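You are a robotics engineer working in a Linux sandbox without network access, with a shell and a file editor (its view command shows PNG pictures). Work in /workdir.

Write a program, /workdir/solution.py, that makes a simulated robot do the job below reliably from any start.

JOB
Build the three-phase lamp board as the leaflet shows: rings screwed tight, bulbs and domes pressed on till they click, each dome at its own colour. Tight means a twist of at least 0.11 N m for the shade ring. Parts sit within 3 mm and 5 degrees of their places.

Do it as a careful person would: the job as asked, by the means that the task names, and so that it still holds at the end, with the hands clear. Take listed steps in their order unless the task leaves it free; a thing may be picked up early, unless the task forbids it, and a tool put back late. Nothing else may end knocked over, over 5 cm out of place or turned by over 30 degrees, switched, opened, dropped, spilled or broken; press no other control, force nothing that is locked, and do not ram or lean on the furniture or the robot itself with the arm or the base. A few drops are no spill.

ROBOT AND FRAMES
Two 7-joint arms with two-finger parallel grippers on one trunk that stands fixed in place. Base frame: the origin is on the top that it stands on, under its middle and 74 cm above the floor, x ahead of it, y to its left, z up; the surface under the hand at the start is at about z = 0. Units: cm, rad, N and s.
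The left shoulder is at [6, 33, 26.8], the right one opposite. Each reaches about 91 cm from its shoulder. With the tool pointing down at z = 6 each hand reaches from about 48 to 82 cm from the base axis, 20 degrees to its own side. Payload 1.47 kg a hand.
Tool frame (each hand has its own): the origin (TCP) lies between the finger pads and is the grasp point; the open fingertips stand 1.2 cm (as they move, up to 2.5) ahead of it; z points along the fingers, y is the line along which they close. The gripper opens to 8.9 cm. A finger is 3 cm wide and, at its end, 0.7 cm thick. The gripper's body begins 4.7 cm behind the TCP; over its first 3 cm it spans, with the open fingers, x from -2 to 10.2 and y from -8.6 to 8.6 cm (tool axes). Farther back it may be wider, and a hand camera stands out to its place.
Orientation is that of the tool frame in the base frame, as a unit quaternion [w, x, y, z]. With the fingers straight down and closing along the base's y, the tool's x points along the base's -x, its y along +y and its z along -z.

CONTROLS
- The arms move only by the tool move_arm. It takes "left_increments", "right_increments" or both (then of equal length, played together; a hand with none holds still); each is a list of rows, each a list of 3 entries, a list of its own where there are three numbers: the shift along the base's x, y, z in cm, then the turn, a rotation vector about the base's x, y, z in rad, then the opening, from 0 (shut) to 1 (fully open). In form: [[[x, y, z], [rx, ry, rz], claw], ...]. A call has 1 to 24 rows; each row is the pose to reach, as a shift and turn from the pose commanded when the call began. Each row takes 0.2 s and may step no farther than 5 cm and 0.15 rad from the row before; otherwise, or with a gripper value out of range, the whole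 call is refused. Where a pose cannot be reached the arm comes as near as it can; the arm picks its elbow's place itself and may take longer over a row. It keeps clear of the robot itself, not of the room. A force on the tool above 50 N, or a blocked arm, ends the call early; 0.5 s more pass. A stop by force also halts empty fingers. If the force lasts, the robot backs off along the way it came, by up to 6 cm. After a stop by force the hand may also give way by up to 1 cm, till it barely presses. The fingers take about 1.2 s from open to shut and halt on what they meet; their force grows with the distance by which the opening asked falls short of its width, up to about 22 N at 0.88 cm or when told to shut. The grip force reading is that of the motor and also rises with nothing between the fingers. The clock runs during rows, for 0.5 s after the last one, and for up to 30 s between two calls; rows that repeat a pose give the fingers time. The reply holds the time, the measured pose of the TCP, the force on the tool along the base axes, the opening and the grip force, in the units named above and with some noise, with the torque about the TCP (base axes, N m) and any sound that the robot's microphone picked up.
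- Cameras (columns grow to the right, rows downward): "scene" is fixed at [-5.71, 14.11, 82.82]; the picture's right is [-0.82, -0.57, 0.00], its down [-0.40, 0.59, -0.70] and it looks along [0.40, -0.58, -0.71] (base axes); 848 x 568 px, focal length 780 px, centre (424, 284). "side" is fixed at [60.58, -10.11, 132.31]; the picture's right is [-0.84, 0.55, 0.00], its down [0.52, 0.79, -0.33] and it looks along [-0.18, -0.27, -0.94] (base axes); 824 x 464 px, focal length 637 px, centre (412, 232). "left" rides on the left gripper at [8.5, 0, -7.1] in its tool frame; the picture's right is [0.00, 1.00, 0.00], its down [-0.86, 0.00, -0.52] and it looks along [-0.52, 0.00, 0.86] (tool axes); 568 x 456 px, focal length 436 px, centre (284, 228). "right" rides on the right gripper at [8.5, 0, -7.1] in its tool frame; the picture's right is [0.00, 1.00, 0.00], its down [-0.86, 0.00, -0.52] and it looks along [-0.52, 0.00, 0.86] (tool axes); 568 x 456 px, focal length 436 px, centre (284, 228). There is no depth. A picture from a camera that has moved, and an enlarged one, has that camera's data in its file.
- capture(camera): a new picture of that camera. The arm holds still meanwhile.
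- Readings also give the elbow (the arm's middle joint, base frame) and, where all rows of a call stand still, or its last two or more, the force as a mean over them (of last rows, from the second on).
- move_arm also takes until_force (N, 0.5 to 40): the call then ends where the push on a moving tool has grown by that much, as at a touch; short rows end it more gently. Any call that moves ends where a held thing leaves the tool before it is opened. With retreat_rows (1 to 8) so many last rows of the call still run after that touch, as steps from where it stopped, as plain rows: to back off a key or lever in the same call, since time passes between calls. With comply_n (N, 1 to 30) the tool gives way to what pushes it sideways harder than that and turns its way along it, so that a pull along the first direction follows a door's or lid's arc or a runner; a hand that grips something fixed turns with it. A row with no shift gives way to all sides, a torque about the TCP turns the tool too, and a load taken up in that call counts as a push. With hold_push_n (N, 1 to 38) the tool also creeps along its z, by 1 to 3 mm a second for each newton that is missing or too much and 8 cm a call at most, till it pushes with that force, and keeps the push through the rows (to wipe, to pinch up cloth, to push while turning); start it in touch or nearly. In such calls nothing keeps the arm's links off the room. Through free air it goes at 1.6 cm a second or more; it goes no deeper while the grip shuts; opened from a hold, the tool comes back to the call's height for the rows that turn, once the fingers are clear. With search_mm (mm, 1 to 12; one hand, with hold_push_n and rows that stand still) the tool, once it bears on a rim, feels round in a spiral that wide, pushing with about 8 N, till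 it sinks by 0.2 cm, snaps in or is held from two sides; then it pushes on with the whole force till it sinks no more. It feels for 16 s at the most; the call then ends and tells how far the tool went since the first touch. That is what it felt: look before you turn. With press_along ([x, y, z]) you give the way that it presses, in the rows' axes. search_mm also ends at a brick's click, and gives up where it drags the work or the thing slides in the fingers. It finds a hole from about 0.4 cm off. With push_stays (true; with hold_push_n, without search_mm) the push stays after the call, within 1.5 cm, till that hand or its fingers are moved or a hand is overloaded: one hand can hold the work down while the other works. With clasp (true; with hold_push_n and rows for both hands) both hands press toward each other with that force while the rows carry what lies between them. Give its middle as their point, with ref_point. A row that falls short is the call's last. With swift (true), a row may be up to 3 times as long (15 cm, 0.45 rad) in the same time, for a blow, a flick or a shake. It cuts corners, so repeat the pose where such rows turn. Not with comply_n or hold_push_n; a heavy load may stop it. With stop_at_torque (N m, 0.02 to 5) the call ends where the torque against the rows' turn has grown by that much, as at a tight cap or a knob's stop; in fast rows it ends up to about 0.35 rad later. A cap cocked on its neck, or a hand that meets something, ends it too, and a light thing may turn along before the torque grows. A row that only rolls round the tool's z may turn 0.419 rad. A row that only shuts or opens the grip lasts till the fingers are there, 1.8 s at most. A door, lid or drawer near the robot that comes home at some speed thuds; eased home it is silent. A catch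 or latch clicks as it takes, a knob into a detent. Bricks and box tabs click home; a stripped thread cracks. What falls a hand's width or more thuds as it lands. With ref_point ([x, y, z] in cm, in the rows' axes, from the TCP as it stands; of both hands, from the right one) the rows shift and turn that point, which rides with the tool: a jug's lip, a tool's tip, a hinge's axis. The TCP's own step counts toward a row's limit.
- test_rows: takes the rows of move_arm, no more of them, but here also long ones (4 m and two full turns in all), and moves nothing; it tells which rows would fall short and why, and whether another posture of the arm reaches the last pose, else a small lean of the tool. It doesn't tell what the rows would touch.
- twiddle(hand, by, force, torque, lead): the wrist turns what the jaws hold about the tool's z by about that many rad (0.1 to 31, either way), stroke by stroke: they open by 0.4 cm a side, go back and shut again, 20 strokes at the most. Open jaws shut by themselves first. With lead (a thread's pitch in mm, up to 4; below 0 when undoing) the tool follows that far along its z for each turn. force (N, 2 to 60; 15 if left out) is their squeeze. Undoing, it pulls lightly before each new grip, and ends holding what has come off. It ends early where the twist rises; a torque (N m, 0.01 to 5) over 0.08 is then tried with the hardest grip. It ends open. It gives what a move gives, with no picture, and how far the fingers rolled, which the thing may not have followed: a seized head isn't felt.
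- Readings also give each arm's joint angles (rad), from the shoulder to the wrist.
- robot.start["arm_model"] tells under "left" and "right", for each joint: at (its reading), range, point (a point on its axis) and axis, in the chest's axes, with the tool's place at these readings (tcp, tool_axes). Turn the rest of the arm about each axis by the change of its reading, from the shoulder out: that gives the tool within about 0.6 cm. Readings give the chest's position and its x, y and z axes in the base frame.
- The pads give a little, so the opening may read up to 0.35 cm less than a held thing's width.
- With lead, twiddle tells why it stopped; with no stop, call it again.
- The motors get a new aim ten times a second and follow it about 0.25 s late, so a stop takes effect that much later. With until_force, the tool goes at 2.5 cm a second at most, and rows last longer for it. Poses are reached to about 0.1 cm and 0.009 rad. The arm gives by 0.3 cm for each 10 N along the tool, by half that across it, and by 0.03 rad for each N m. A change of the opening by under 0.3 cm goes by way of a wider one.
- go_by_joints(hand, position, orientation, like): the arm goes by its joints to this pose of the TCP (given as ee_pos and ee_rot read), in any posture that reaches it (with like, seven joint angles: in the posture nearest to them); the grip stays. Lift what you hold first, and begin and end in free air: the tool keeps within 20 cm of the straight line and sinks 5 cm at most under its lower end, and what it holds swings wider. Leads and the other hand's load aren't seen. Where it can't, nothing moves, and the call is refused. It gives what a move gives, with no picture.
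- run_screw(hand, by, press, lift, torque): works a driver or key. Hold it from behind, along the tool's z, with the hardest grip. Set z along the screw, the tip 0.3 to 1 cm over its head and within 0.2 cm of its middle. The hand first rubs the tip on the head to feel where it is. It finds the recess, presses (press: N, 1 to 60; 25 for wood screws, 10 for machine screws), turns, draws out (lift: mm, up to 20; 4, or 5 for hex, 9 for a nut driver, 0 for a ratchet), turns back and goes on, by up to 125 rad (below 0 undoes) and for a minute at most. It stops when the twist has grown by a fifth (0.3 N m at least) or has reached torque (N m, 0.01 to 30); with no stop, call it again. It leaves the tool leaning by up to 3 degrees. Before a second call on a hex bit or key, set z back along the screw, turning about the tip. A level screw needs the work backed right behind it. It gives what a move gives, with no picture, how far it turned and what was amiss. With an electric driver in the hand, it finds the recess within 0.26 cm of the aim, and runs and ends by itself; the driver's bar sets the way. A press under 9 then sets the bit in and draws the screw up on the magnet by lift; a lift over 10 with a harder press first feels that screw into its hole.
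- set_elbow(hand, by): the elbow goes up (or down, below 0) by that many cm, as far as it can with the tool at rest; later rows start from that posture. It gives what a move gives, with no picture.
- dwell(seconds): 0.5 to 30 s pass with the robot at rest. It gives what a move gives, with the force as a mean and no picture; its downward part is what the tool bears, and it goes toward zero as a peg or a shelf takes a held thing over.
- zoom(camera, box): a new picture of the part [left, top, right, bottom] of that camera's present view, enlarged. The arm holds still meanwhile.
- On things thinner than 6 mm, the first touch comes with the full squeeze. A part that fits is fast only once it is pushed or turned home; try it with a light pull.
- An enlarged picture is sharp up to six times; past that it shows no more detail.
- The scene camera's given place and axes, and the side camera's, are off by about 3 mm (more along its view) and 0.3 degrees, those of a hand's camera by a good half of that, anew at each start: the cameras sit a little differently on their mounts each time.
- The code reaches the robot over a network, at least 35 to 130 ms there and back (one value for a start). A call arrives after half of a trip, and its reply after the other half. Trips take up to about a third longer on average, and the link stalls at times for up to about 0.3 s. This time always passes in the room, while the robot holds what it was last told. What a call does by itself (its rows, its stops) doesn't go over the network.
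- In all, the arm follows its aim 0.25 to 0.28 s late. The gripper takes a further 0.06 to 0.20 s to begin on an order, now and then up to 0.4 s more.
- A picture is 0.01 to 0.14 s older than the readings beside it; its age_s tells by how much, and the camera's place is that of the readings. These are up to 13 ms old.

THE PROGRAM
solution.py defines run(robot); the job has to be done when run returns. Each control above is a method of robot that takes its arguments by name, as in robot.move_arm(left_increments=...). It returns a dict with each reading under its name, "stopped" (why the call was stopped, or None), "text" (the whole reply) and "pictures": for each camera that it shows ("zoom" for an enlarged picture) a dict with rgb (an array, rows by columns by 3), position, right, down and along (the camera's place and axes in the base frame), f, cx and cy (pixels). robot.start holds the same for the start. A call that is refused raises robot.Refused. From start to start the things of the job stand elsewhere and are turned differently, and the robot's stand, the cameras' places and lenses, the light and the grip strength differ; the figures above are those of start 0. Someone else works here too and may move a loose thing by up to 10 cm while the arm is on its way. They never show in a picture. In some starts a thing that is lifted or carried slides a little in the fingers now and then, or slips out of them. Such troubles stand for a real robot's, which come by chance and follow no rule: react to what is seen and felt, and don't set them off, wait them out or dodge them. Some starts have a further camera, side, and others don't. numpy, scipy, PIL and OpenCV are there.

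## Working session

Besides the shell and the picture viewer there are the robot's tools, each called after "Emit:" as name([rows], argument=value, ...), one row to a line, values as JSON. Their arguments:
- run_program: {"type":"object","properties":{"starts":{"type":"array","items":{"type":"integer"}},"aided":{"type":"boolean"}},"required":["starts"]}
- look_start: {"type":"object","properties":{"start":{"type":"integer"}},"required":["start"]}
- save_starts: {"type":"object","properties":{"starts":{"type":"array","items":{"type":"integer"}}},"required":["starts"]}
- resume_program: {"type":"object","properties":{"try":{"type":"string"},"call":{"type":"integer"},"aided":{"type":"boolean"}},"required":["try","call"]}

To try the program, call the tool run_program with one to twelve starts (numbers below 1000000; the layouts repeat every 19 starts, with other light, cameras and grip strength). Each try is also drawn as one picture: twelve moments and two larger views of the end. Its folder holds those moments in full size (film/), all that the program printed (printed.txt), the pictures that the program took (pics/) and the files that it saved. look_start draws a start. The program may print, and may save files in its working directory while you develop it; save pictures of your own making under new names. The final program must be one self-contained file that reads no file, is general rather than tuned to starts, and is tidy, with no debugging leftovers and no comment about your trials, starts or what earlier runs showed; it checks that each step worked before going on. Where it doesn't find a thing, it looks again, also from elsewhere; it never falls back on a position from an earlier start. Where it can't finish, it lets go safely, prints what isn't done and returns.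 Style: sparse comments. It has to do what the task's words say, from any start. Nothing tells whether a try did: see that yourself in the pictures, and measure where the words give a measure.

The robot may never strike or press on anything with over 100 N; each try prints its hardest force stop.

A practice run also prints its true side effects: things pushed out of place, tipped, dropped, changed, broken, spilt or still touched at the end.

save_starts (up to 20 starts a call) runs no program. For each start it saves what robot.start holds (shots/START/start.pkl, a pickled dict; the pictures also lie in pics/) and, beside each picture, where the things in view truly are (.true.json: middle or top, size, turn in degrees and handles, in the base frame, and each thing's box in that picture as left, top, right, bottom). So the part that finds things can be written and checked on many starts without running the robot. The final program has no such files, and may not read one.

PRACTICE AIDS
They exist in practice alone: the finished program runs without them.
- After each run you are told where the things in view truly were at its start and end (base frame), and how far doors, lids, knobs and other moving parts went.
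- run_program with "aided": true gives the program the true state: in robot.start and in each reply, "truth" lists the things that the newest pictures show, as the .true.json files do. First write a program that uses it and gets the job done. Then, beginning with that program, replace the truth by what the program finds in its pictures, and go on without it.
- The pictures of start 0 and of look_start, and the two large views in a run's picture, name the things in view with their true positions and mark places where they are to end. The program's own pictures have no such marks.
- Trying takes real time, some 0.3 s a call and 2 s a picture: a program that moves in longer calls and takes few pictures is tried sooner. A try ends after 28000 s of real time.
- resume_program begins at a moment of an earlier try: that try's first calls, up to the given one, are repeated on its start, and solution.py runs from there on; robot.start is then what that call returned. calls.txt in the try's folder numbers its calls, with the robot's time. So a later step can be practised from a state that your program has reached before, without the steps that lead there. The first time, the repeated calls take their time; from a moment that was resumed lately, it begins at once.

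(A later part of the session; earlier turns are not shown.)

```bash
cd /workdir && cat src/m4_eyes.py src/m4_find.py
```

```text
def view_poses(target, distance, pitches, count=12):
    """Tool poses from which the hand's camera looks at the target; at a pitch of 0.54 it looks straight down."""
    rots = [facing(heading, pitch) for pitch in pitches for heading in headings(count)]
    return [(target - rot @ (CAMERA_AT + distance * CAMERA_ALONG), rot) for rot in rots]


def freedoms_in(rot, shift, spin):
    """Freedoms along and about the axes of a frame."""
    freedoms = np.zeros((6, 6))
    freedoms[:3, :3], freedoms[3:, 3:] = (rot * shift).T, (rot * spin).T
    return freedoms


class Eyes:
    """Takes pictures and keeps the room's list of things true to them."""

    def __init__(self, body, room):
        self.body, self.room = body, room
        self.mounts, self.greys = {}, {}
        self.calibrated = set()
        self.labels = None
        self.bare = None
        first = {camera: self.develop(camera, data) for camera, data in body.robot.start['pictures'].items()}
        self.first_pictures = [picture for camera, picture in first.items() if len(self.greys[camera][0]) > 60]
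        DEV['mounts'] = self.mounts  #D

    @property
    def board(self):
        return self.room.all('board')[0]

    def in_view(self):
        return self.room.things + [part for part in self.body.part.values() if part]

    def develop(self, camera, data):
        """A picture that knows where the robot hides the room, with colours relative to the table's."""
        body = self.body
        picture = Picture(data, self.mounts.setdefault(camera, np.zeros(6)))
        balls = [MAST, beads((-7, 0, 6, 4), (4.5, 0, 6, 3), 4)]
        for hand in HANDS:
            width, tool = body.width(hand), Thing('tool', body.pos(hand), body.rot(hand))
            (centres,), radii, keep, link = body.arms[hand].balls(body.joints(hand)[None], width)
            shown = (link < 7) | ((keep > 0.45) & (hand != camera))
            balls.append(np.c_[centres, radii + 0.5][shown])
            picture.covers.append((tool, [faces(piece) for piece in finger_pieces(width)]))
        picture.blind_to(np.vstack(balls))
        greys = self.greys.setdefault(camera, [])
        if len(greys) < 10:
            greys.append(table_samples(picture, self.room))
        picture.hues -= commonest(np.vstack(greys)).astype(np.float32)
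        table = np.abs(picture.hues[..., 1] - picture.hues[..., 2]) < 0.05
        if table.mean() > 0.1:
            picture.hues[..., 0] -= np.median(picture.hues[..., 0][table])
        return picture

    def shoot(self, camera, tag=''):
        data = self.body.call('capture', camera=camera)['pictures'][camera]
        dump(self.body, data, camera, tag)  #D
        return self.develop(camera, data)

    def view(self, target, distance, pitches=(0.54, 0.3)):
        """A picture of the target from above, if a hand gets there. A hand that holds a part takes it itself."""
        body = self.body
        poses = view_poses(np.array(target, float), distance, pitches)
        costs = [0.5 * abs(rot[1, 0]) + 3 * (np.sin(pitches[0]) - rot[2, 0]) for _, rot in poses]
        for hand in [hand for hand in HANDS if body.part[hand]] or ('right', 'left'):
            plans = body.plans(hand, poses, FULL_WIDTH, load=body.load[hand], costs=costs)
            if plans:
                if not body.part[hand] and body.claw[hand] < 1:
                    body.set_width(hand, FULL_WIDTH)
                body.take(plans)
                return [self.shoot(hand, 'view')]
        return []

    def overview(self, shifted=False):
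        spots = (((12, 35), (32, 33), (48, 35), (32, 10), (12, 12), (32, 62), (10, 60), (50, 60)) if shifted
                 else ((22, 20), (42, 18), (42, 48), (20, 50)))
        return [picture for x, y in spots for picture in self.view((x, self.room.right_edge + y, 0), 42)]

    # -- the first look

    def explore(self):
        """Map the room, find the board and read its labels."""
        body, room = self.body, self.room
        pictures = self.first_pictures
        map_room(room, pictures)
        for q in body.way_out_of_shelf():
            body.hop('right', q)
        for attempt in range(3):
            log('  room', room.right_edge, room.far_wall, np.round(room.leaflets, 1).tolist())  #D
            body.choose_rest()
            edge, close = room.right_edge, self.overview(attempt == 1)
            pictures = pictures + close
            self.bare = map_room(room, pictures)
            boards = find('board', '', close, room, [])
            if boards and room.right_edge > edge - 8:
                break
        if not boards:
            raise Trouble('the board is not in sight')
        log('  room', room.right_edge, room.far_wall, np.round(room.leaflets, 1).tolist())  #D
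        room.things[:] = boards[:1]
        self.labels = label_colours(self.board, self.calibrate('right') + close)
        if not self.labels:
            raise Trouble('the labels cannot be read')
        log('  labels', self.labels)  #D
        self.take_stock(close)
        room.unknown = []
        body.choose_rest()

    def calibrate(self, hand):
        """Find how the hand's camera sits on its mount, from views of the board from opposite sides."""
        if hand in self.calibrated:
            return []
        body, board, mount = self.body, self.board, self.mounts[hand]
        body.set_width(hand, FULL_WIDTH)
        for _ in range(3):
            used, guides = [], {}
            for pitch, distance in ((0.0, 21), (0.45, 22), (0.0, 26), (0.2, 20)):
                poses = view_poses(board.at([0, 0, 6]), distance, [pitch])
                costs = [sum(1.5 * np.cos(heading_of(rot) - heading) for heading in used)
                         + abs(rot[:, 0] @ board.rot[:, 0]) for _, rot in poses]
                plans = body.plans(hand, poses, FULL_WIDTH, costs=costs)
                if plans:
                    used.append(heading_of(poses[body.take(plans).choice][1]))
                    picture, guide = self.shoot(hand, 'calib'), board.copy()
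                    if locate(guide, [picture], self.room.things[1:], 1.5, 0.5):
                        guides[picture] = guide
            pictures, probe = list(guides), board.copy()
            if len(pictures) == len(used):
                for reaches, guide in (((10,), guides), ((4, 3, 2, 2), None)):
                    match = fit(probe, pictures, on_table(0.5, 0.05), self.room.things[1:], None, mount, reaches, guide)
                log('  calibrated', hand, len(pictures), mount[:3], np.degrees(mount[3:]), round(match.share, 2), versus(probe))  #D
                if match.share > 0.8 or not pictures:
                    self.move_board(probe)
                    self.calibrated.add(hand)
                    return pictures
                mount[:] = 0
            self.seek_board()
        raise Trouble(f'the {hand} camera does not show the board as it should')

    # -- loose things

    def take_stock(self, pictures):
        """List the loose things anew; True if all that are still needed were found."""
        room = self.room
        fitted = [thing for thing in room.things if thing.fitted]
        known = [self.board] + fitted
        away = fitted + [part for part in self.body.part.values() if part]
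        complete = True
        for kind, colour, count in [('plate', '', 1), ('stand', '', 1), *[('dome', name, 1) for name in COLOURS],
                                    ('bulb', '', 3), ('ring', '', 3), ('bow', '', 1)]:
            count -= sum((thing.kind, thing.colour) == (kind, colour) for thing in away)
            if kind == 'bow':
                found = [Thing('bow', stand.pos + 0.45 * UP, stand.rot) for stand in known if stand.kind == 'stand']
                found = [bow for bow in found if count and (
                    locate(bow, pictures, known) or locate(bow, self.view(bow.at([0, 0, 8]), 34, (0.3, 0.0)), known))]
            else:
                found = find(kind, colour, pictures, room, known)[:count] if count else []
            complete &= len(found) == count
            known += found
            for thing in found: log('  stock', versus(thing))  #D
            if len(found) < count: log('  stock MISSING', colour, kind, count - len(found))  #D
        room.things[:] = known
        return complete

    def survey(self):
        pictures = []
        for shifted in (False, True):
            pictures += self.overview(shifted)
            if self.refind_board(pictures) and self.take_stock(pictures):
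                return

    def refine(self, thing, pictures, reach=1.0):
        """Measure a loose thing again, or find it near by; True if it is seen."""
        if locate(thing, pictures, self.room.things, reach):
            log('  refine', DEV['match'], versus(thing))  #D
            return True
        log('  refine FAILED', DEV['match'], versus(thing))  #D
        known = [other for other in self.room.things if other is not thing]
        near = [] if thing.kind == 'bow' else find(thing.kind, thing.colour, pictures, self.room, known)
        for other in near[:1]:
            thing.pos, thing.rot = other.pos, other.rot
            log('  found again', versus(thing))  #D
        return bool(near)

    def confirm(self, thing, pictures):
        """True if the last picture shows a loose thing where it is thought to be. Both together give its height."""
        probe, others = thing.copy(), [other for other in self.room.things if other is not thing]
        seen = locate(probe, pictures[-1:], others, 0.6, 0.8)
        log('  confirm', DEV['match'], probe.pos - thing.pos, versus(probe))  #D
        if not seen or norm(probe.pos - thing.pos) > 0.8:
            return False
        if len(FLOORS[thing.kind]) > 1:
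            free = probe.copy()
            freedoms = np.vstack([on_table(0.5, 0.02), [0, 0, 0.6, 0, 0, 0]])
            search(free, pictures, freedoms[[0, 1, 3]], others)
            fit(free, pictures, freedoms, others)
            log('  height', versus(free))  #D
            free.pos[2] = min(FLOORS[thing.kind], key=lambda z: abs(z - free.pos[2]))
            if locate(free, pictures[-1:], others, 0.4, 0.8):
                probe = free
        thing.pos, thing.rot = probe.pos, probe.rot
        return True

    def crowding(self, thing, pos, rot, opening):
        """A cost for anything but bare table under the fingers."""
        if thing.kind != 'ring':
            return 0.0
        tips = block(np.linspace(-1.5, 1.5, 5), np.outer((1, -1), (0.3, 0.7, 1.1)).ravel(), [fingertip(opening)])
        x, y, _ = (pos + (tips + [0, opening / 2, 0] * np.sign(tips)) @ rot.T).T
        return 3 * np.mean(~self.bare[np.searchsorted(XS, x) - 1, np.searchsorted(YS, y) - 1])

    # -- the board

    def move_board(self, place):
        """Set the board's place, and with it that of the parts on it."""
        board = self.board
        for thing in self.room.things[:0:-1]:
            if thing.fitted:
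                thing.pos, thing.rot = place.at(board.local(thing.pos)), place.rot @ board.rot.T @ thing.rot
        board.pos, board.rot = place.pos, place.rot

    def measure_board(self, pictures, reach=0.8):
        """True if the board is seen about where it is thought to be."""
        probe, others = self.board.copy(), self.in_view()[1:]
        if not locate(probe, pictures, others, reach):
            log('  board FAILED', DEV['match'], versus(probe))  #D
            return False
        log('  board', DEV['match'], 'moved', probe.pos - self.board.pos, versus(probe))  #D
        self.move_board(probe)
        return True

    def refind_board(self, pictures):
        if self.measure_board(pictures):
            return True
        for guess in blobs('board', '', pictures):
            flip = np.pi if guess.rot[:, 0] @ self.board.rot[:, 0] < 0 else 0
            before = self.board.copy()
            self.move_board(Thing('board', guess.pos, guess.rot @ rz(flip)))
            if self.measure_board(pictures, 1.6):
                return True
            self.move_board(before)
        return False

    def seek_board(self):
        if any(self.body.part.values()):
            found = self.refind_board(self.view(self.board.pos, 34, (0.0, 0.3)))
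        else:
            found = self.refind_board(self.view(self.board.pos, 42)) or self.refind_board(self.overview())
        if not found:
            raise Lost('the board is not in sight')

    def height_over(self, part, pictures):
        """How far a part on the board is above where it is thought to be; None if it is not seen there."""
        probe = part.copy()
        others = [other for other in self.in_view() if other is not part]
        spin = {'plate': (0.03, 0.03, 0.003), 'bow': (0.04, 0.01, 0.003)}.get(part.kind, (1e-6,) * 3)
        freedoms = freedoms_in(part.rot, (0.06, 0.06, 0.5), spin)
        search(probe, pictures, 2 * freedoms[[2, 3]], others)
        match = fit(probe, pictures, freedoms, others)
        colour = colour_fits(probe, pictures, others)
        ends = block((-10, 10) if part.kind in LONG else [0], [0], [0])
        log('  check', round(match.share, 2), round(match.visible, 2), round(colour, 2), match.doubt[2].round(2), (probe.at(ends) - part.at(ends))[:, 2], versus(probe))  #D
        if match.share < 0.55 or colour < 0.5:
            return None
        return (probe.at(ends) - part.at(ends))[:, 2].max()

    # -- a part in the hand

    def measure_hold(self, hand, pictures, slid=False):
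        """Measure how the part sits in the fingers. Gives how far it has moved there, or None if it is not seen."""
        body, part, others = self.body, self.body.part[hand], self.room.things
        tool = body.rot(hand)
        pads = body.pos(hand) + (fingertip(body.width(hand)) - 0.9) * tool[:, 2]
        slide, roll = [0, 2, 4], [3]
        if slid:
            freedoms = freedoms_in(tool, (0.5, 0.15, 0.5), (0.1 if part.kind in LONG else 0.02, 0.08, 0.015))
            orders = [[], [slide, roll, slide]] + [[roll, slide, roll]] * (part.kind in LONG)
        else:
            freedoms, orders = freedoms_in(tool, (0.04, 0.1, 0.15), (0.006, 0.004, 0.01)), [[]]
        tries = []
        for order in orders:
            probe = part.copy()
            for chosen in order:
                search(probe, pictures, 2.2 * freedoms[chosen], others, pads)
            tries.append((fit(probe, pictures, freedoms, others, pads, reaches=(6, 4, 3, 2)), probe))
        match, probe = max(tries, key=lambda pair: pair[0].share)
        moved = norm(probe.pos - part.pos) + 3 * norm(rotvec(probe.rot @ part.rot.T))
        log('  hold', slid, round(match.share, 2), round(match.visible, 2), (probe.pos - part.pos) @ tool, np.degrees(rotvec(probe.rot @ part.rot.T) @ tool), versus(probe))  #D
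        if match.share < 0.62:
            return None
        body.attach(hand, probe)
        return moved

    def side_looks(self, hand):
        """Two slanting pictures of the held part by the other hand, each set right on the board in it."""
        body, part, helper = self.body, self.body.part[hand], OTHER[hand]
        target = part.at([0, 0, 3.0 if part.kind == 'bow' else 0.0])
        poses = view_poses(target, 32 if part.kind in LONG else 25, (-0.2, -0.45, 1.25, 1.5), 18)
        slants = np.array([rot @ CAMERA_ALONG @ body.rot(hand)[:, 0] for _, rot in poses])
        pictures = []
        for slant in (0.55, -0.55):
            plans = body.plans(helper, poses, body.width(helper), costs=6 * np.abs(slants - slant), other=body.joints(hand))
            if any(body.travel(helper, plan.q) for plan in plans[:12:3]):
                pictures.append(self.shoot(helper, 'side'))
                self.set_right(pictures[-1])
                log('  side look', DEV['match'], pictures[-1].mount - self.mounts[helper], pictures[-1].pose()[1][:, 2])  #D
        body.park(helper)
        return pictures

    def set_right(self, picture):
        """Correct a picture's camera pose so that the board appears where it is known to be."""
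        picture.mount = picture.mount.copy()
        guide, others = self.board.copy(), self.in_view()[1:]
        if locate(guide, [picture], others, strict=0.5):
            for reaches, guides in (((10,), {picture: guide}), ((3, 2), None)):
                fit(self.board.copy(), [picture], on_table(0.001), others, None, picture.mount, reaches, guides)
# ---------------------------------------------------------------- finding things

CELL = 0.25
XS, YS = np.arange(-12, 80, CELL), np.arange(-100, 70, CELL)
COLOURS = ('red', 'yellow', 'blue')
# What each kind looks like from above, and the height at which its outline is widest.
LOOKS = {'board': ('vivid', 4.0), 'plate': ('pale', 1.5), 'stand': ('wood', 3.6), 'bulb': ('pale', 4.0),
         'dome': (None, 4.3)}
LONG = ('board', 'plate', 'stand', 'bow')


def level(z):
    return np.stack(np.broadcast_arrays(XS[:, None], YS, float(z)), -1)


def cells(length):
    return int(round(length / CELL))


def table_samples(picture, room):
    """The nearly grey colours that a picture shows where the table is sure to be."""
    points = level(0)[cells(22):cells(56):4, (YS > room.right_edge) & (YS < 30)][:, ::4].reshape(-1, 3)
    hues = picture.sample(picture.hues, picture.project(points)[None])[0][picture.sees(points)]
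    return hues[(np.abs(hues[:, 1:]) < 0.2).all(1) & (hues[:, 1] - hues[:, 2] < 0.14)]


def commonest(hues):
    if not len(hues):
        return np.array([4.6, -0.05, 0.02])
    crowd = norm(hues[:, None, 1:] - hues[::len(hues) // 100 + 1, 1:]) < 0.04
    return np.median(hues[crowd[:, crowd.sum(0).argmax()]], 0)


def looks(name, hues):
    """Which of these colours, taken relative to the table's, are of the named sort."""
    light, red, blue = np.moveaxis(hues, -1, 0)
    warm = red - blue
    return {'table': (np.abs(warm) < 0.065) & (light < 0.55),
            'vivid': np.abs(warm) > 0.36,
            'paper': (warm > 0.08) & (warm < 0.38),
            'pale': (np.abs(warm - 0.17) < 0.22) & (light + 2 * warm > 0.4),
            'wood': (warm > 0.36) & (red < 0.9) & (blue > -1.0),
            'black': (np.abs(warm - 0.1) < 0.22) & (light < 0.2),
            'red': red > 0.8,
            'yellow': (blue < -0.85) & (red < 0.6),
            'blue': warm < -0.45}[name]


def top_views(pictures, z, layer):
    """For each picture: a layer of it laid onto the level z, and where that is seen."""
    points = level(z)
    return [(picture.sample(layer(picture).astype(np.float32), picture.project(points)), picture.sees(points))
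            for picture in pictures]


def evidence(pictures, name, z):
    """From above: 1 where the named colour is seen, -1 where another one is, 0 where nothing is."""
    views = top_views(pictures, z, lambda picture: looks(name, picture.hues))
    return sum((2 * view - 1) * seen for view, seen in views) / np.maximum(1, sum(seen for _, seen in views))


def correlate(layer, template):
    return cv2.filter2D(layer.astype(np.float32), -1, template.astype(np.float32), borderType=cv2.BORDER_CONSTANT)


def peaks(score, least, apart):
    found = np.argwhere((score == ndimage.maximum_filter(score, cells(apart))) & (score > least))
    return sorted(map(tuple, found), key=lambda cell: -score[cell])


def blobs(kind, colour, pictures):
    """Likely places of a thing: where its colour fills its shape and ends round it."""
    name, z = LOOKS[kind]
    _, length, width, rounding, _ = SOLIDS[kind][0]
    layer = evidence(pictures, name or colour, z)
    span = cells(length + rounding + 2)
    dx, dy = np.mgrid[-span:span + 1, -span:span + 1] * CELL
    yaws = np.arange(0, np.pi, 0.07) if kind in LONG else [0.0]
    best, turned = np.full(layer.shape, -1.0), np.zeros(layer.shape)
    for yaw in yaws:
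        along, across = dx * np.cos(yaw) + dy * np.sin(yaw), dy * np.cos(yaw) - dx * np.sin(yaw)
        distance = outside(np.abs(along) - length, np.abs(across) - width) - rounding
        inner, outer = (distance < -0.1) & (distance > -1.5), (distance > 0.2) & (distance < 1.0)
        score = correlate(layer, inner / inner.sum() - outer / outer.sum()) / 2
        turned[score > best], best = yaw, np.maximum(best, score)
    return [Thing(kind, np.array([XS[i], YS[j], 0.0]), rz(turned[i, j]), colour) for i, j in peaks(best, 0.3, 3)[:12]]


def annuli(pictures):
    """Likely places of rings, whose colour says little: where edges run round both rims."""
    dx, dy = np.mgrid[-10:11, -10:11] * CELL
    rims = sum(np.exp(-0.5 * ((np.hypot(dx, dy) - radius) / 0.12) ** 2) for radius in (1.47, 1.97))
    template = rims * np.exp(-2j * np.arctan2(dy, dx)) / rims.sum()
    best = np.zeros((len(XS), len(YS)))
    for view, seen in top_views(pictures, HEIGHT['ring'], lambda picture: picture.hues):
        slopes = np.gradient(view, axis=0) + 1j * np.gradient(view, axis=1)
        field = (slopes ** 2 * [1, 4, 4]).sum(-1)
        field *= seen / (np.abs(field) + 0.03 ** 2)
        best = np.maximum(best, correlate(field.real, template.real) - correlate(field.imag, template.imag))
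    return [Thing('ring', np.array([XS[i], YS[j], 0.0])) for i, j in peaks(best, 0.3, 2)[:30]]


SKIN = {'board': ('vivid', block((-10, -8.5, -3, 3, 8.5, 10), (-3.8, 3.8), [BOARD_TOP])),
        'plate': ('paper', block((-10, -8, -3, 3, 8, 10), (-2, 2), [0.4])),
        'stand': ('wood', block((-8, -4, 0, 4, 8), (-1.8, 1.8), [3.6])),
        'bow': ('black', block(np.linspace(-4, 4, 12), [0], [BOW_BAR])),
        'ring': ('black', disc(1.72, 1.2)),
        'bulb': ('pale', disc(0.5, 3.9)),
        'dome': (None, disc(1.0, 4.0))}


def colour_fits(thing, pictures, others=()):
    name, skin = SKIN[thing.kind]
    others = [other for other in others if other is not thing]
    votes = [looks(name or thing.colour, picture.sample(picture.hues, picture.project(points)[None])[0])
             for picture in pictures if len(points := thing.at(skin)[picture.sees(thing.at(skin), others)])]
    return np.mean(np.concatenate(votes)) if votes else 1.0


# Heights at which a loose thing's underside may be, and how much of its outline must be on edges.
FLOORS = {'board': (0,), 'stand': (0,), 'plate': (1.2, 0), 'ring': (0,), 'bulb': (0, 0.4), 'dome': (0,), 'bow': (0.45,)}
SURE = {'board': 0.66, 'stand': 0.7, 'plate': 0.8, 'ring': 0.72, 'bulb': 0.6, 'dome': 0.7, 'bow': 0.66}


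def locate(thing, pictures, others=(), reach=1.0, strict=1.0):
    """Put a thing that stands about where it is thought to onto its pictures. Gives its merit, 0 if it is not there."""
    spin = 0.05 if thing.kind in LONG else 0.0
    probe = thing.copy()
    others = [other for other in others if other is not thing]
    search(probe, pictures, on_table(reach, spin), others)
    match = fit(probe, pictures, on_table(0.5, spin), others)
    colour = colour_fits(probe, pictures, others)
    DEV['match'] = np.array([match.share, match.visible, colour, match.doubt.max()])  #D
    least_colour = 0.3 if thing.kind == 'board' or strict < 1 else 0.7
    if match.share < strict * SURE[thing.kind] or match.doubt.max() > 0.3 or colour < least_colour:
        return 0.0
    thing.pos, thing.rot = probe.pos, probe.rot
    return match.share + 0.3 * colour


def versions(thing):
    """The ways in which a thing that is seen at a place may stand there."""
    spins = (0, np.pi) if thing.kind == 'board' else (0,)
    if thing.kind == 'stand':
        return [Thing('stand', thing.pos, thing.rot)]
    return [Thing(thing.kind, thing.pos + z * UP, thing.rot @ rz(spin), thing.colour)
            for z in FLOORS[thing.kind] for spin in spins]


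def find(kind, colour, pictures, room, known):
    """Things of a kind that the pictures show apart from the known ones, the surest first."""
    def free(thing):
        middle = thing.pos[None] * [1, 1, 0] + 0.5 * UP
        taken = [solid for other in known + found if other.kind != 'bow' for solid in other.solids()]
        return (room.wall_gap(middle)[0] > 0.3 and middle[0, 1] > room.right_edge
                and solid_gap(middle, room.MAST_FOOT[:1] + taken)[0] > 0)

    found, merits = [], []
    for guess in annuli(pictures) if kind == 'ring' else blobs(kind, colour, pictures):
        if free(guess):
            reach, strict = (1.6, 0.7) if kind == 'board' else (1.0, 1.0)
            tries = [(locate(thing, pictures, known, reach, strict), thing) for thing in versions(guess)]
            merit, thing = max(tries, key=lambda pair: pair[0])
            if merit and free(thing):
                found.append(thing)
                merits.append(merit)
    return [found[k] for k in np.argsort(merits)[::-1]]


def label_colours(board, pictures):
    """The colour that is named at each holder, or None if the three are not seen."""
    labels = {}
    for x in HOLDERS:
        points = board.at(block(x + np.linspace(-1.2, 1.2, 5), [LABEL_Y], [BOARD_TOP]))
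        hues = np.vstack([picture.sample(picture.hues, picture.project(points)[None])[0][picture.sees(points, [board])]
                          for picture in pictures])
        if not len(hues):
            return None
        _, red, blue = np.median(hues, 0)
        labels[x] = 'blue' if blue > red else 'yellow' if -blue > 1.5 * red else 'red'
    return labels if len(set(labels.values())) == 3 else None


def map_room(room, pictures):
    """Set the table's right edge and the leaflets' feet. Gives where bare table is seen."""
    def opened(mask, x, y):
        return cv2.morphologyEx(mask.astype(np.uint8), cv2.MORPH_OPEN, np.ones((cells(x) | 1, cells(y) | 1))) > 0

    views = top_views(pictures, 0, lambda picture: looks('table', picture.hues))
    table = opened(sum((view > 0.5) & seen for view, seen in views) > 0, 0.75, 0.75)
    rows = np.r_[-200, YS[opened(table, 4, 1).any(0) & (YS < -30)], -30]
    room.right_edge = min(room.right_edge, rows[1:][np.diff(rows) > 3].max())
    sheet = opened(~table & (YS > room.right_edge), 8, 8) & opened(evidence(pictures, 'paper', 0) >= 0, 0.75, 6) & (XS > 44)[:, None]
    foot = np.where(sheet.any(0), XS[sheet.argmax(0)], 80)
    runs, first = [], 0
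    for k in range(1, len(YS) + 1):
        if k == len(YS) or np.ptp(foot[first:k + 1]) > 2:
            runs.append((YS[first] - 0.5, YS[k - 1] + 0.5, foot[first:k].min() - 0.2))
            first = k
    low, high, main = max((run for run in runs if 0 < run[0] - room.right_edge < 30),
                          key=lambda run: (run[2] < 64) * (run[1] - run[0]), default=(-200, 200, 45))
    room.far_wall = min(main, 55) + 19
    room.leaflets = [(low - 4, high, main)] + [(left, right, max(x, main) if left < low else x)
                                           for left, right, x in runs if x < 64 and left != low]
    return table
```

```bash
cd /workdir && cat src/m5_job.py src/dev_truth.py build.py
```

```text
# ---------------------------------------------------------------- the job

# Width between the pads, opening to come down with, height of the fingertips on the part.
GRIP = {'plate': (5.6, 7.2, -0.45), 'ring': (3.95, 5.3, 0.25), 'bulb': (2.1, 3.5, 2.3),
        'dome': (3.35, 4.8, 2.0), 'bow': (1.4, 3.4, 10.6)}
# Height of a part's underside over its seat: clear of what it may first touch, and where the fit gets tight.
ENTRY = {'plate': 3.6, 'ring': 2.8, 'bulb': 2.8, 'dome': 5.2, 'bow': 4.2}
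NARROW = {'plate': 1.7, 'ring': 0.9, 'bulb': 1.3, 'dome': 1.3, 'bow': 2.6}
CARRY = 13.2
RING_HOME, RING_GRIP, RING_OPENING = 4.4, 7.25, 5.0
TIGHT = 0.25
STILL = [0.0, 0.0, 0.0]
DOWN = [0.0, 0.0, -1.0]


def grasp(kind, pitch, offset, floor):
    """The tool's pose in the frame of a part whose underside is `floor` above the table."""
    width, _, height = GRIP[kind]
    if kind in LONG:
        height = max(height - 0.5 * pitch, 0.1 - floor)
    rot = facing(0, pitch)
    corner = np.array([offset - min(1.5, 0.25 / np.tan(pitch + 1e-6)), 0, height])
    return corner + 1.5 * rot[:, 0] - fingertip(width) * rot[:, 2], rot


def grasp_styles(kind):
    """Cost, lean, shift along the part and slant of the way up, the plainest first."""
    offsets = (0, 6, -6) if kind == 'plate' else (0,)
    pitches = (0, 0.25) if kind == 'bow' else (0, 0.25, 0.5, 0.75)
    return sorted((2 * pitch + 0.1 * abs(offset) + 4 * slant, pitch, offset, slant)
                  for pitch in pitches for offset in offsets for slant in ((0, 0.35) if pitch > 0.3 else (0,)))


def spun(place, hold):
    """The tool's poses for a part at `place` that is held as `hold`, over the part's symmetries."""
    spins = [rz(angle) for angle in headings(2 if place.kind in LONG else 24)]
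    return [(place.at(spin @ hold[0]), place.rot @ spin @ hold[1]) for spin in spins]


def nearest(place, hold, rot):
    """Of those poses, the one that is turned least from `rot`."""
    if place.kind in LONG:
        return min(spun(place, hold), key=lambda pose: norm(rotvec(pose[1] @ rot.T)))
    between = place.rot.T @ rot @ hold[1].T
    spin = rz(np.arctan2(between[1, 0] - between[0, 1], between[0, 0] + between[1, 1]))
    return place.at(spin @ hold[0]), place.rot @ spin @ hold[1]


@dataclass(eq=False)
class Grasp:
    score: float
    plans: list
    poses: list
    ways: list
    hold: tuple
    opening: float


class Job:
    def __init__(self, robot):
        self.room = Room()
        self.body = Body(robot, self.room)
        self.eyes = Eyes(self.body, self.room)
        self.fitted = {}
        self.turned = dict.fromkeys(HOLDERS, 0.0)
        self.hand = 'right'
        self.origin = None
        self.confirmed = False
        self.failures = 0

    @property
    def board(self):
        return self.eyes.board

    def seat(self, kind, place):
        return Thing(kind, self.board.at([place, 0, SEAT[kind]]), self.board.rot)

    def holding(self, hand):
        part = self.body.part[hand]
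        return bool(part) and self.body.width(hand) > 0.5 * GRIP[part.kind][0]

    def watch_board(self, pictures):
        """Measure the board again; False if the hand had to go and look for it."""
        if self.eyes.measure_board(pictures) or self.confirmed:
            self.confirmed = False
            return True
        before = self.board.copy()
        self.eyes.seek_board()
        self.confirmed = norm(self.board.at([10, 0, 0]) - before.at([10, 0, 0])) < 0.4
        return False

    # -- picking up

    def seat_plans(self, hand, seat, hold, need=1.0):
        """Plans to stand over the seat with the part, and the tool's poses where it is let go."""
        poses = spun(seat, hold)
        pos, rot = poses[0]
        short = max(0.0, BOARD_TOP + 0.9 - pos[2] + fingertip(3) + 1.5 * abs(rot[2, 0])) * (seat.kind == 'plate')
        stops = [(pos + short * UP, rot) for pos, rot in poses]
        rise = (CARRY - seat.pos[2] - short) * UP
        load = load_balls(seat.kind, hold)
        return self.body.plans(hand, stops, GRIP[seat.kind][0] + 0.8, rise, load, need=need), stops

    def choose_grasp(self, thing, seat):
        """The hand and grasp that suit both the part's place and its seat; with less room if need be."""
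        width, opening, _ = GRIP[thing.kind]
        for opening, need in ((opening, 1.0), (width + 0.9, 0.9), (width + 0.7, 0.3)):
            best = None
            for cost, pitch, offset, slant in grasp_styles(thing.kind):
                if best and best.score > 3.4 - cost:
                    break
                hold = grasp(thing.kind, pitch, offset, thing.pos[2])
                poses = spun(thing, hold)
                ways = [UP - slant * unit(rot[:, 2] * [1, 1, 0]) for _, rot in poses]
                rises = (CARRY - thing.pos[2]) * np.array(ways)
                costs = [self.eyes.crowding(thing, pos, rot, opening) for pos, rot in poses]
                for hand in HANDS:
                    picks = self.body.plans(hand, poses, opening, rises, skip=[thing], costs=costs, need=need)
                    puts = picks and self.seat_plans(hand, seat, hold, need)[0]
                    if puts:
                        score = min(picks[0].score, puts[0].score) - cost - 0.5 * (hand not in self.eyes.calibrated)
                        if best is None or score > best.score:
                            best = Grasp(score, picks, poses, ways, hold, opening)
            if best:
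                log('  grasp', thing.kind, thing.pos, best.plans[0].hand, round(best.score, 1), best.hold[0], opening, best.ways[0], np.round(best.plans[0].q, 2))  #D
                return best
        raise Trouble(f'the {thing.kind} cannot be reached')

    def reach_for(self, thing, seat):
        """Come down to just over a part, following it if it is moved. Gives the grasping pose and the way up."""
        body, eyes = self.body, self.eyes
        above = HEIGHT[thing.kind] - GRIP[thing.kind][2] + 0.8
        unseen = 0
        for _ in range(6):
            chosen = self.choose_grasp(thing, seat)
            hand = self.hand = chosen.plans[0].hand
            eyes.calibrate(hand)
            body.set_width(hand, chosen.opening)
            choice = body.take(chosen.plans, chosen.poses).choice
            (pos, rot), way, hover = chosen.poses[choice], chosen.ways[choice], body.pos(hand)
            pictures = [eyes.shoot(hand, 'hover_' + thing.kind)]
            if not eyes.refine(thing, pictures):
                raise Lost(f'the {thing.kind} is not where it was')
            goal = nearest(thing, chosen.hold, rot)
            if norm(goal[0] - pos) > 1.0 or norm(rotvec(goal[1] @ rot.T)) > 0.15:
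                continue
            pos, rot = goal
            body.move(hand, pos + above * way, rot)
            body.settle(hand, pos + above * way, rot, 0.12)
            if eyes.confirm(thing, pictures + [eyes.shoot(hand, 'low_' + thing.kind)]) or unseen:
                pos, rot = nearest(thing, chosen.hold, rot)
                body.settle(hand, pos + above * way, rot, 0.12)
                return pos, rot, way
            unseen += 1
            body.move(hand, hover)
        raise Trouble(f'the {thing.kind} keeps moving')

    def pick(self, thing, seat):
        """Take a part up to carrying height."""
        body = self.body
        pos, rot, way = self.reach_for(thing, seat)
        hand = self.hand
        if body.move(hand, pos, rot, step=0.4, until_force=5) and body.pos(hand)[2] > pos[2] + 0.25:
            raise Lost(f'the fingers met something beside the {thing.kind}')
        body.set_width(hand, 0)
        feel(body, hand, f'grip {body.pos(hand) - pos}')  #D
        if abs(body.width(hand) - GRIP[thing.kind][0]) > 0.3:
            raise Lost(f'the fingers did not close on the {thing.kind}')
        pos, rot = body.pos(hand), body.rot(hand)
        across = rot[:, 1]
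        thing.pos = thing.pos + across * ((pos - thing.pos) @ across)
        thing.rot = turn(np.cross(UP, across) * -across[2]) @ rz(heading_of(rot))
        self.origin = thing.copy()
        self.room.things.remove(thing)
        body.attach(hand, thing)
        body.move(hand, pos + 1.5 * UP, rot, step=0.5)
        body.move(hand, pos + (CARRY - self.origin.pos[2]) * way, rot)

    # -- putting on

    def check_hold(self, hand, pictures, from_side=False):
        """Measure the part in the fingers, more thoroughly if it has slid there."""
        eyes, kind = self.eyes, self.body.part[hand].kind
        if not self.holding(hand):
            raise Lost(f'the {kind} has slipped out')
        before = self.body.part[hand]
        moved = None if from_side else eyes.measure_hold(hand, pictures)
        if moved is None or moved > 0.3:
            self.body.attach(hand, before)
            if kind != 'ring':
                pictures = pictures + eyes.side_looks(hand)
            if eyes.measure_hold(hand, pictures, slid=True) is None:
                raise Trouble(f'the {kind} is not seen in the fingers')

    def bring(self, hand, place):
        """Carry the part to just over its seat; gives the tool's pose with the part on the seat."""
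        body, eyes, kind = self.body, self.eyes, self.body.part[hand].kind

        def goal():
            return nearest(self.seat(kind, place), body.hold[hand], body.rot(hand))

        for attempt in range(5):
            for need in (1.0, 0.3):
                plans, stops = self.seat_plans(hand, self.seat(kind, place), body.hold[hand], need)
                if plans:
                    break
            body.take(plans, stops)
            hover, planned = body.pos(hand), goal()
            pictures = [eyes.shoot(hand, 'over_' + kind)]
            if not self.watch_board(pictures):
                continue
            self.check_hold(hand, pictures)
            pos, rot = goal()
            if norm(pos - planned[0]) > 1.5 or norm(rotvec(rot @ planned[1].T)) > 0.15:
                continue
            entry = ENTRY[kind] * UP
            body.move(hand, pos + entry, rot, step=1.0)
            body.settle(hand, pos + entry, rot)
            pictures = [eyes.shoot(hand, 'entry_' + kind)]
            if eyes.measure_board(pictures, 0.5) or attempt:
                self.check_hold(hand, pictures, from_side=kind == 'bow')
                pos, rot = goal()
                body.settle(hand, pos + entry, rot)
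                return pos, rot
            body.move(hand, hover)
        raise Trouble('the board keeps moving')

    def lower(self, hand, pos, rot, heights):
        """Go down in stages, so that the arm's drift is taken out on the way; True if something is touched."""
        for height in heights:
            touched = self.body.move(hand, pos + height * UP, rot, step=0.2, until_force=3)
            feel(self.body, hand, f'lower {self.body.pos(hand) - pos}')  #D
            if touched:
                return True
        return self.body.state[hand + '_wrist_force'][2] > 2

    def insert(self, hand, pos, rot):
        """Lower the part onto its seat, feeling for the way where it catches."""
        body, kind = self.body, self.body.part[hand].kind

        def height():
            return body.pos(hand)[2] - pos[2]

        def press(force, rows, **options):
            body.play(hand, [[STILL, STILL, 0]] * rows, hold_push_n=force, press_along=DOWN, **options)
            feel(body, hand, f'insert {body.pos(hand) - pos}')  #D

        body.heard = ''
        if not self.lower(hand, pos, rot, [*(NARROW[kind] + np.array([1.2, 0.8, 0.45, 0.15])), -0.6]):
            raise Trouble(f'the {kind} met nothing at its seat')
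        feel(body, hand, f'insert {body.pos(hand) - pos}')  #D
        if kind == 'bow' and height() > NARROW[kind] + 0.15 and self.failures < 2:
            raise Trouble('the legs of the bow miss their holes')
        slack = 1.1 if kind == 'plate' else 0.45
        caught = height() > slack
        for attempt in range(7):
            if height() < slack:
                break
            if attempt % 2:
                press(8, 2, search_mm=4)
            else:
                press(8, 6)
        else:
            raise Trouble(f'the {kind} does not go on')
        if kind == 'bow' and caught:
            self.check_hold(hand, [self.eyes.shoot(hand, 'seated_bow')], from_side=True)
            if norm(body.part[hand].pos - self.seat(kind, 0).pos) > 0.6:
                raise Trouble('the legs of the bow are not in their holes')
        if kind in ('bulb', 'dome'):
            for force in (11, 16, 22):
                press(force, 5)
                if 'snap' in body.heard:
                    break
            else:
                raise Trouble(f'the {kind} does not click')
            body.move(hand, body.pos(hand) + 0.4 * UP)

    def let_go(self, hand, width, rise):
        body = self.body
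        part = body.part[hand] and body.detach(hand)
        body.set_width(hand, width + 1.0)
        body.move(hand, body.pos(hand) + 2 * UP, step=0.7)
        body.move(hand, body.pos(hand) + (rise - 2) * UP)
        return part

    def inspect(self, part, hand):
        """How far a part on the board stands above its seat, looking again from elsewhere if in doubt."""
        pictures = [self.eyes.shoot(hand, 'done_' + part.kind)]
        if self.watch_board(pictures):
            height = self.eyes.height_over(part, pictures)
            if height is not None and height < 0.3:
                return height
        pictures = self.eyes.view(part.pos, 24, (-0.2, 0.0))
        self.watch_board(pictures)
        self.confirmed = False
        return self.eyes.height_over(part, pictures)

    def fit(self, kind, place):
        """Put a part on; a part that is in the hand already is used."""
        colour = self.eyes.labels[place] if kind == 'dome' else ''
        if not self.body.part[self.hand]:
            seat = self.seat(kind, place)
            things = [thing for thing in self.room.all(kind) if not thing.fitted and thing.colour == colour]
            if not things:
                raise Lost(f'no {colour} {kind} is in sight')
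            self.pick(min(things, key=lambda thing: norm(thing.pos - seat.pos)), seat)
        hand = self.hand
        self.insert(hand, *self.bring(hand, place))
        part, seat = self.let_go(hand, GRIP[kind][0], CARRY - SEAT[kind]), self.seat(kind, place)
        part.pos, part.rot, part.fitted = seat.pos, seat.rot, True
        self.room.things.append(part)
        if kind in ('bulb', 'dome'):
            self.eyes.measure_board([self.eyes.shoot(hand, 'done_' + kind)])
        else:
            height = self.inspect(part, hand)
            if height is None:
                self.room.things.remove(part)
                raise Lost(f'the {kind} is not on its seat')
            if height > 0.4:
                part.pos, part.fitted = part.pos + height * UP, False
                raise Trouble(f'the {kind} stands too high')
        self.fitted[kind, place] = part

    # -- screwing

    def plan_strokes(self, ring):
        """Hand, posture over the ring and length of a clockwise stroke from there."""
        body, best = self.body, None
        poses = [(ring.pos * [1, 1, 0] + RING_GRIP * UP, facing(heading)) for heading in headings(8)]
        for hand in (self.hand, OTHER[self.hand]):
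            arm, other = body.arms[hand], body.rest[OTHER[hand]]
            for plan in body.plans(hand, poses, RING_OPENING, 8 * UP, skip=[ring])[:8]:
                pos, rot = poses[plan.choice]
                low = np.repeat(arm.solve(pos[None], rot[None], plan.q[None])[0], 58, 0)
                low[:, 6] = arm.sign * np.linspace(-2.85, 2.85, 58)
                gap = body.clearance(hand, low, RING_OPENING, skip=[ring], other=other)
                high = np.c_[np.tile(plan.q[:6], (58, 1)), low[:, 6]]
                gap = np.minimum(gap, body.clearance(hand, high, RING_OPENING, other=other))
                for steps in (19, 14, 9):
                    worst = np.lib.stride_tricks.sliding_window_view(np.minimum(gap, 2.0), steps + 2).min(1)
                    first = np.argmax(worst - 0.02 * np.abs(high[:len(worst), 6] - body.joints(hand)[6]))
                    score = worst[first] + 0.1 * steps + 0.5 * plan.score + 0.4 * (hand == self.hand)
                    if worst[first] > 1 and (best is None or score > best[0]):
                        best = score, hand, high[first], 0.1 * steps
        if best is None:
            raise Trouble('there is no room to turn the ring')
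        return best[1:]

    def tighten(self, kind, place):
        body, eyes, ring = self.body, self.eyes, self.fitted[kind, place]
        for _ in range(4):
            hand, q, stroke = self.plan_strokes(ring)
            self.hand = hand
            eyes.calibrate(hand)
            body.set_width(hand, RING_OPENING)
            body.take([Plan(hand, 0, q, 0)])
            if self.watch_board([eyes.shoot(hand, 'tighten')]):
                break
        else:
            raise Trouble('the board keeps moving')
        pos, rot = self.board.at([place, 0, RING_GRIP]), facing(heading_of(body.rot(hand)))
        body.move(hand, pos + 2.6 * UP, rot)
        body.settle(hand, pos + 2.6 * UP, rot, 0.1)
        if body.move(hand, pos, rot, step=0.4, until_force=4):
            raise Trouble('the fingers do not get down beside the ring')
        count = int(np.ceil(stroke / 0.08))
        rows = [[STILL, [0, 0, -stroke * k / count], 0] for k in range(1, count + 1)]
        seated = False
        for _ in range(int(20 / stroke) + 4):
            body.settle(hand, pos, rot, 0.1)
            body.set_width(hand, 0)
            if abs(body.width(hand) - GRIP[kind][0]) > 0.25:
                raise Trouble('the fingers did not close on the ring')
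            if seated and self.snug(hand, stroke):
                break
            seated = not seated and body.play(hand, rows, hold_push_n=6, stop_at_torque=0.12)
            self.turned[place] += wrap(heading_of(rot) - heading_of(body.rot(hand)))
            feel(body, hand, f'stroke {self.turned[place]:.1f} {seated}')  #D
            body.set_width(hand, RING_OPENING)
            body.move(hand, pos, rot)
        else:
            raise Trouble('the ring does not get tight')
        self.let_go(hand, GRIP[kind][0], CARRY - RING_HOME)
        ring.pos[2] = RING_HOME
        height = self.inspect(ring, hand)
        if self.turned[place] < 11 and (height is None or height > 0.2):
            raise Trouble('the ring is not screwed home')

    def snug(self, hand, stroke):
        """Turn on in small steps, pressing so that the board stays put; True once the twist is there."""
        body, twists = self.body, [0.0] * 4
        for _ in range(int(stroke / 0.05)):
            body.play(hand, [[STILL, [0, 0, -0.05], 0]] * 2, hold_push_n=9)
            twists.append(body.twist(hand))
            feel(body, hand, 'snug')  #D
            if body.pos(hand)[2] < RING_GRIP - 0.35:
                return False
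            if (twists[-1] > TIGHT and twists[-2] > TIGHT - 0.06) or np.mean(twists[-4:]) > TIGHT - 0.07:
                return True
        return False

    # -- the whole

    def withdraw(self):
        """Bring the working hand up, with its part if it still has it."""
        body, hand = self.body, self.hand
        if body.part[hand] and not self.holding(hand):
            body.detach(hand)
        part = body.part[hand]
        rise = CARRY - part.pos[2] if part else 17 - body.pos(hand)[2]
        if not part and body.claw[hand] == 0:
            body.set_width(hand, body.width(hand) + 1.2)
        if rise > 0.5:
            body.move(hand, body.pos(hand) + rise * UP, step=1.0)

    def put_back(self):
        """Set the held part down where it was taken from."""
        body, hand = self.body, self.hand
        part, place = body.part[hand], self.origin
        poses = spun(place, body.hold[hand])
        plans = body.plans(hand, poses, GRIP[part.kind][0] + 1, (CARRY - place.pos[2]) * UP, body.load[hand], need=0.3)
        pos, rot = poses[body.take(plans, poses).choice]
        body.move(hand, pos + 4.5 * UP, rot)
        body.settle(hand, pos + 4.5 * UP, rot)
        body.move(hand, pos - 0.5 * UP, rot, step=0.25, until_force=3)
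        self.let_go(hand, GRIP[part.kind][0], CARRY)
        self.room.things.append(Thing(part.kind, place.pos, rz(heading_of(place.rot)), part.colour))

    def attempt(self, step, *arguments):
        """Run a step, setting things right and trying again when it fails; True if it worked."""
        lost = False
        for self.failures in range(8):
            try:
                if self.failures:
                    held = self.body.part[self.hand]
                    self.withdraw()
                    lost |= bool(held) and not self.body.part[self.hand]
                    if self.body.part[self.hand] and (lost or self.failures % 3 == 0):
                        self.put_back()
                    if lost:
                        self.eyes.survey()
                        lost = False
                log('STEP', step.__name__, arguments)  #D
                step(*arguments)
                return True
            except (Trouble, self.body.robot.Refused) as trouble:
                print('Trying again:', trouble)
                log('TROUBLE', trouble)  #D
                lost |= isinstance(trouble, Lost)
        return False

    def leave(self):
        self.withdraw()
        if self.body.part[self.hand]:
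            self.put_back()
        for hand in HANDS:
            self.body.park(hand)

    def build(self):
        steps = [(self.fit, 'plate', 0.0)]
        for place in HOLDERS:
            steps += [(self.fit, 'ring', place), (self.tighten, 'ring', place)]
        steps += [(self.fit, kind, place) for kind in ('bulb', 'dome') for place in HOLDERS]
        steps += [(self.fit, 'bow', 0.0)]
        if self.attempt(self.eyes.explore):
            while steps and self.attempt(*steps[0]):
                del steps[0]
        self.attempt(self.leave)
        for step, kind, place in steps:
            print(f'Not done: {step.__name__} the {kind} at {place:+.0f} cm along the board')
        if not steps:
            print('The lamp board is built.')


def run(robot):
    Job(robot).build()
import pickle, time
np.set_printoptions(precision=2, suppress=True, linewidth=170)
KIND = {'lamp board': 'board', 'front plate': 'plate', 'shade ring': 'ring', 'push-in bulb': 'bulb', 'guard bow': 'bow',
        'guard stand': 'stand', 'red lamp dome': 'dome', 'blue lamp dome': 'dome', 'yellow lamp dome': 'dome'}
DEV = {'n': 0, 'calls': 0, 'dump': True, 'truth': [], 'time': 0, 'log': None}


def log(*words):
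    if DEV['log'] is None:
        DEV['log'] = open('log.txt', 'w')
    print(f'[{DEV["calls"]} {DEV["time"]:.0f}s]', *words, file=DEV['log'], flush=True)


def trace(body, control, arguments, reply):
    DEV['calls'] += 1
    extra = {k: v for k, v in reply.items() if v and not k.startswith(
        ('left_', 'right_', 'chest', 'time', 'text', 'pictures', 'truth', 'stops so far', 'stopped in row')) and 'joints allow' not in k}
    if 'stopped' in extra and ('as much as was asked' in extra['stopped'] or 'amount asked' in extra['stopped']):
        del extra['stopped']
    if 'time' in reply:
        DEV['time'] = reply['time']
    if extra:
        log('      ', control, extra)
    if reply.get('truth'):
        DEV['truth'] = reply['truth']


def dump(body, picture, camera, tag):
    DEV['n'] += 1
    if DEV['dump']:
        record = dict(picture, png=cv2.imencode('.jpg', picture['rgb'], [cv2.IMWRITE_JPEG_QUALITY, 97, cv2.IMWRITE_JPEG_SAMPLING_FACTOR, cv2.IMWRITE_JPEG_SAMPLING_FACTOR_444])[1], rgb=None, camera=camera, tag=tag, truth=DEV['truth'],
                      hands={h: (body.pos(h), body.rot(h), body.width(h), body.joints(h)) for h in HANDS},
                      things=[(t.kind, t.pos, t.rot, t.colour, t.held) for t in body.room.things + [p for p in body.part.values() if p]],
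                      mounts=DEV.get('mounts'), call=DEV['calls'])
        pickle.dump(record, open(f'd{DEV["n"]:03d}_{tag}.pkl', 'wb'))


def as_thing(t):
    return Thing(KIND[t['name']], np.array([*t['centre'][:2], t['centre'][2] - t['size'][2] / 2 if t['tilt'] < 20 else 0]),
                 rz(np.radians(t['yaw'])), t['name'].split()[0] if 'dome' in t['name'] else '')


def versus(thing):
    mid = thing.at([0, 0, HEIGHT.get(thing.kind, {'board': 7, 'stand': 3.6}.get(thing.kind)) / 2])
    near = sorted([t for t in DEV['truth'] if KIND.get(t['name']) == thing.kind], key=lambda t: norm(t['centre'] - mid))
    text = f'{thing.colour}{thing.kind} {thing.pos} yaw {np.degrees(heading_of(thing.rot)):.1f} tilt {np.degrees(np.arccos(min(1, thing.rot[2, 2]))):.1f}'
    if near:
        t = near[0]
        error = mid - t['centre']
        text += f' | err {error} yaw {t["yaw"]} tilt {t["tilt"]}' + (' BIGERR' if norm(error) > 0.3 else '')
    return text


def feel(body, hand, words):
    log(f'    {words} F={body.state[hand + "_wrist_force"]} Mz={body.twist(hand)} w={body.width(hand)} z={body.pos(hand)[2]}')


import sys,re
mode=sys.argv[1]
files={'truth':'m1_base dev_truth m2_arm dev_eyes m5_job','dev':'m1_base dev_truth m2_arm m3_fit m4_find m4_eyes m5_job','final':'m1_base m2_arm m3_fit m4_find m4_eyes m5_job'}[mode].split()
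s=''.join(open(f'src/{f}.py').read() for f in files)
if mode=='final':
    s='\n'.join(l for l in s.split('\n') if not l.rstrip().endswith('#D'))
if 'nodump' in sys.argv: s=s.replace("'dump': True","'dump': False")
open('solution.py','w').write(s); compile(s,'solution.py','exec'); print(len(s.split('\n')),'lines')
```

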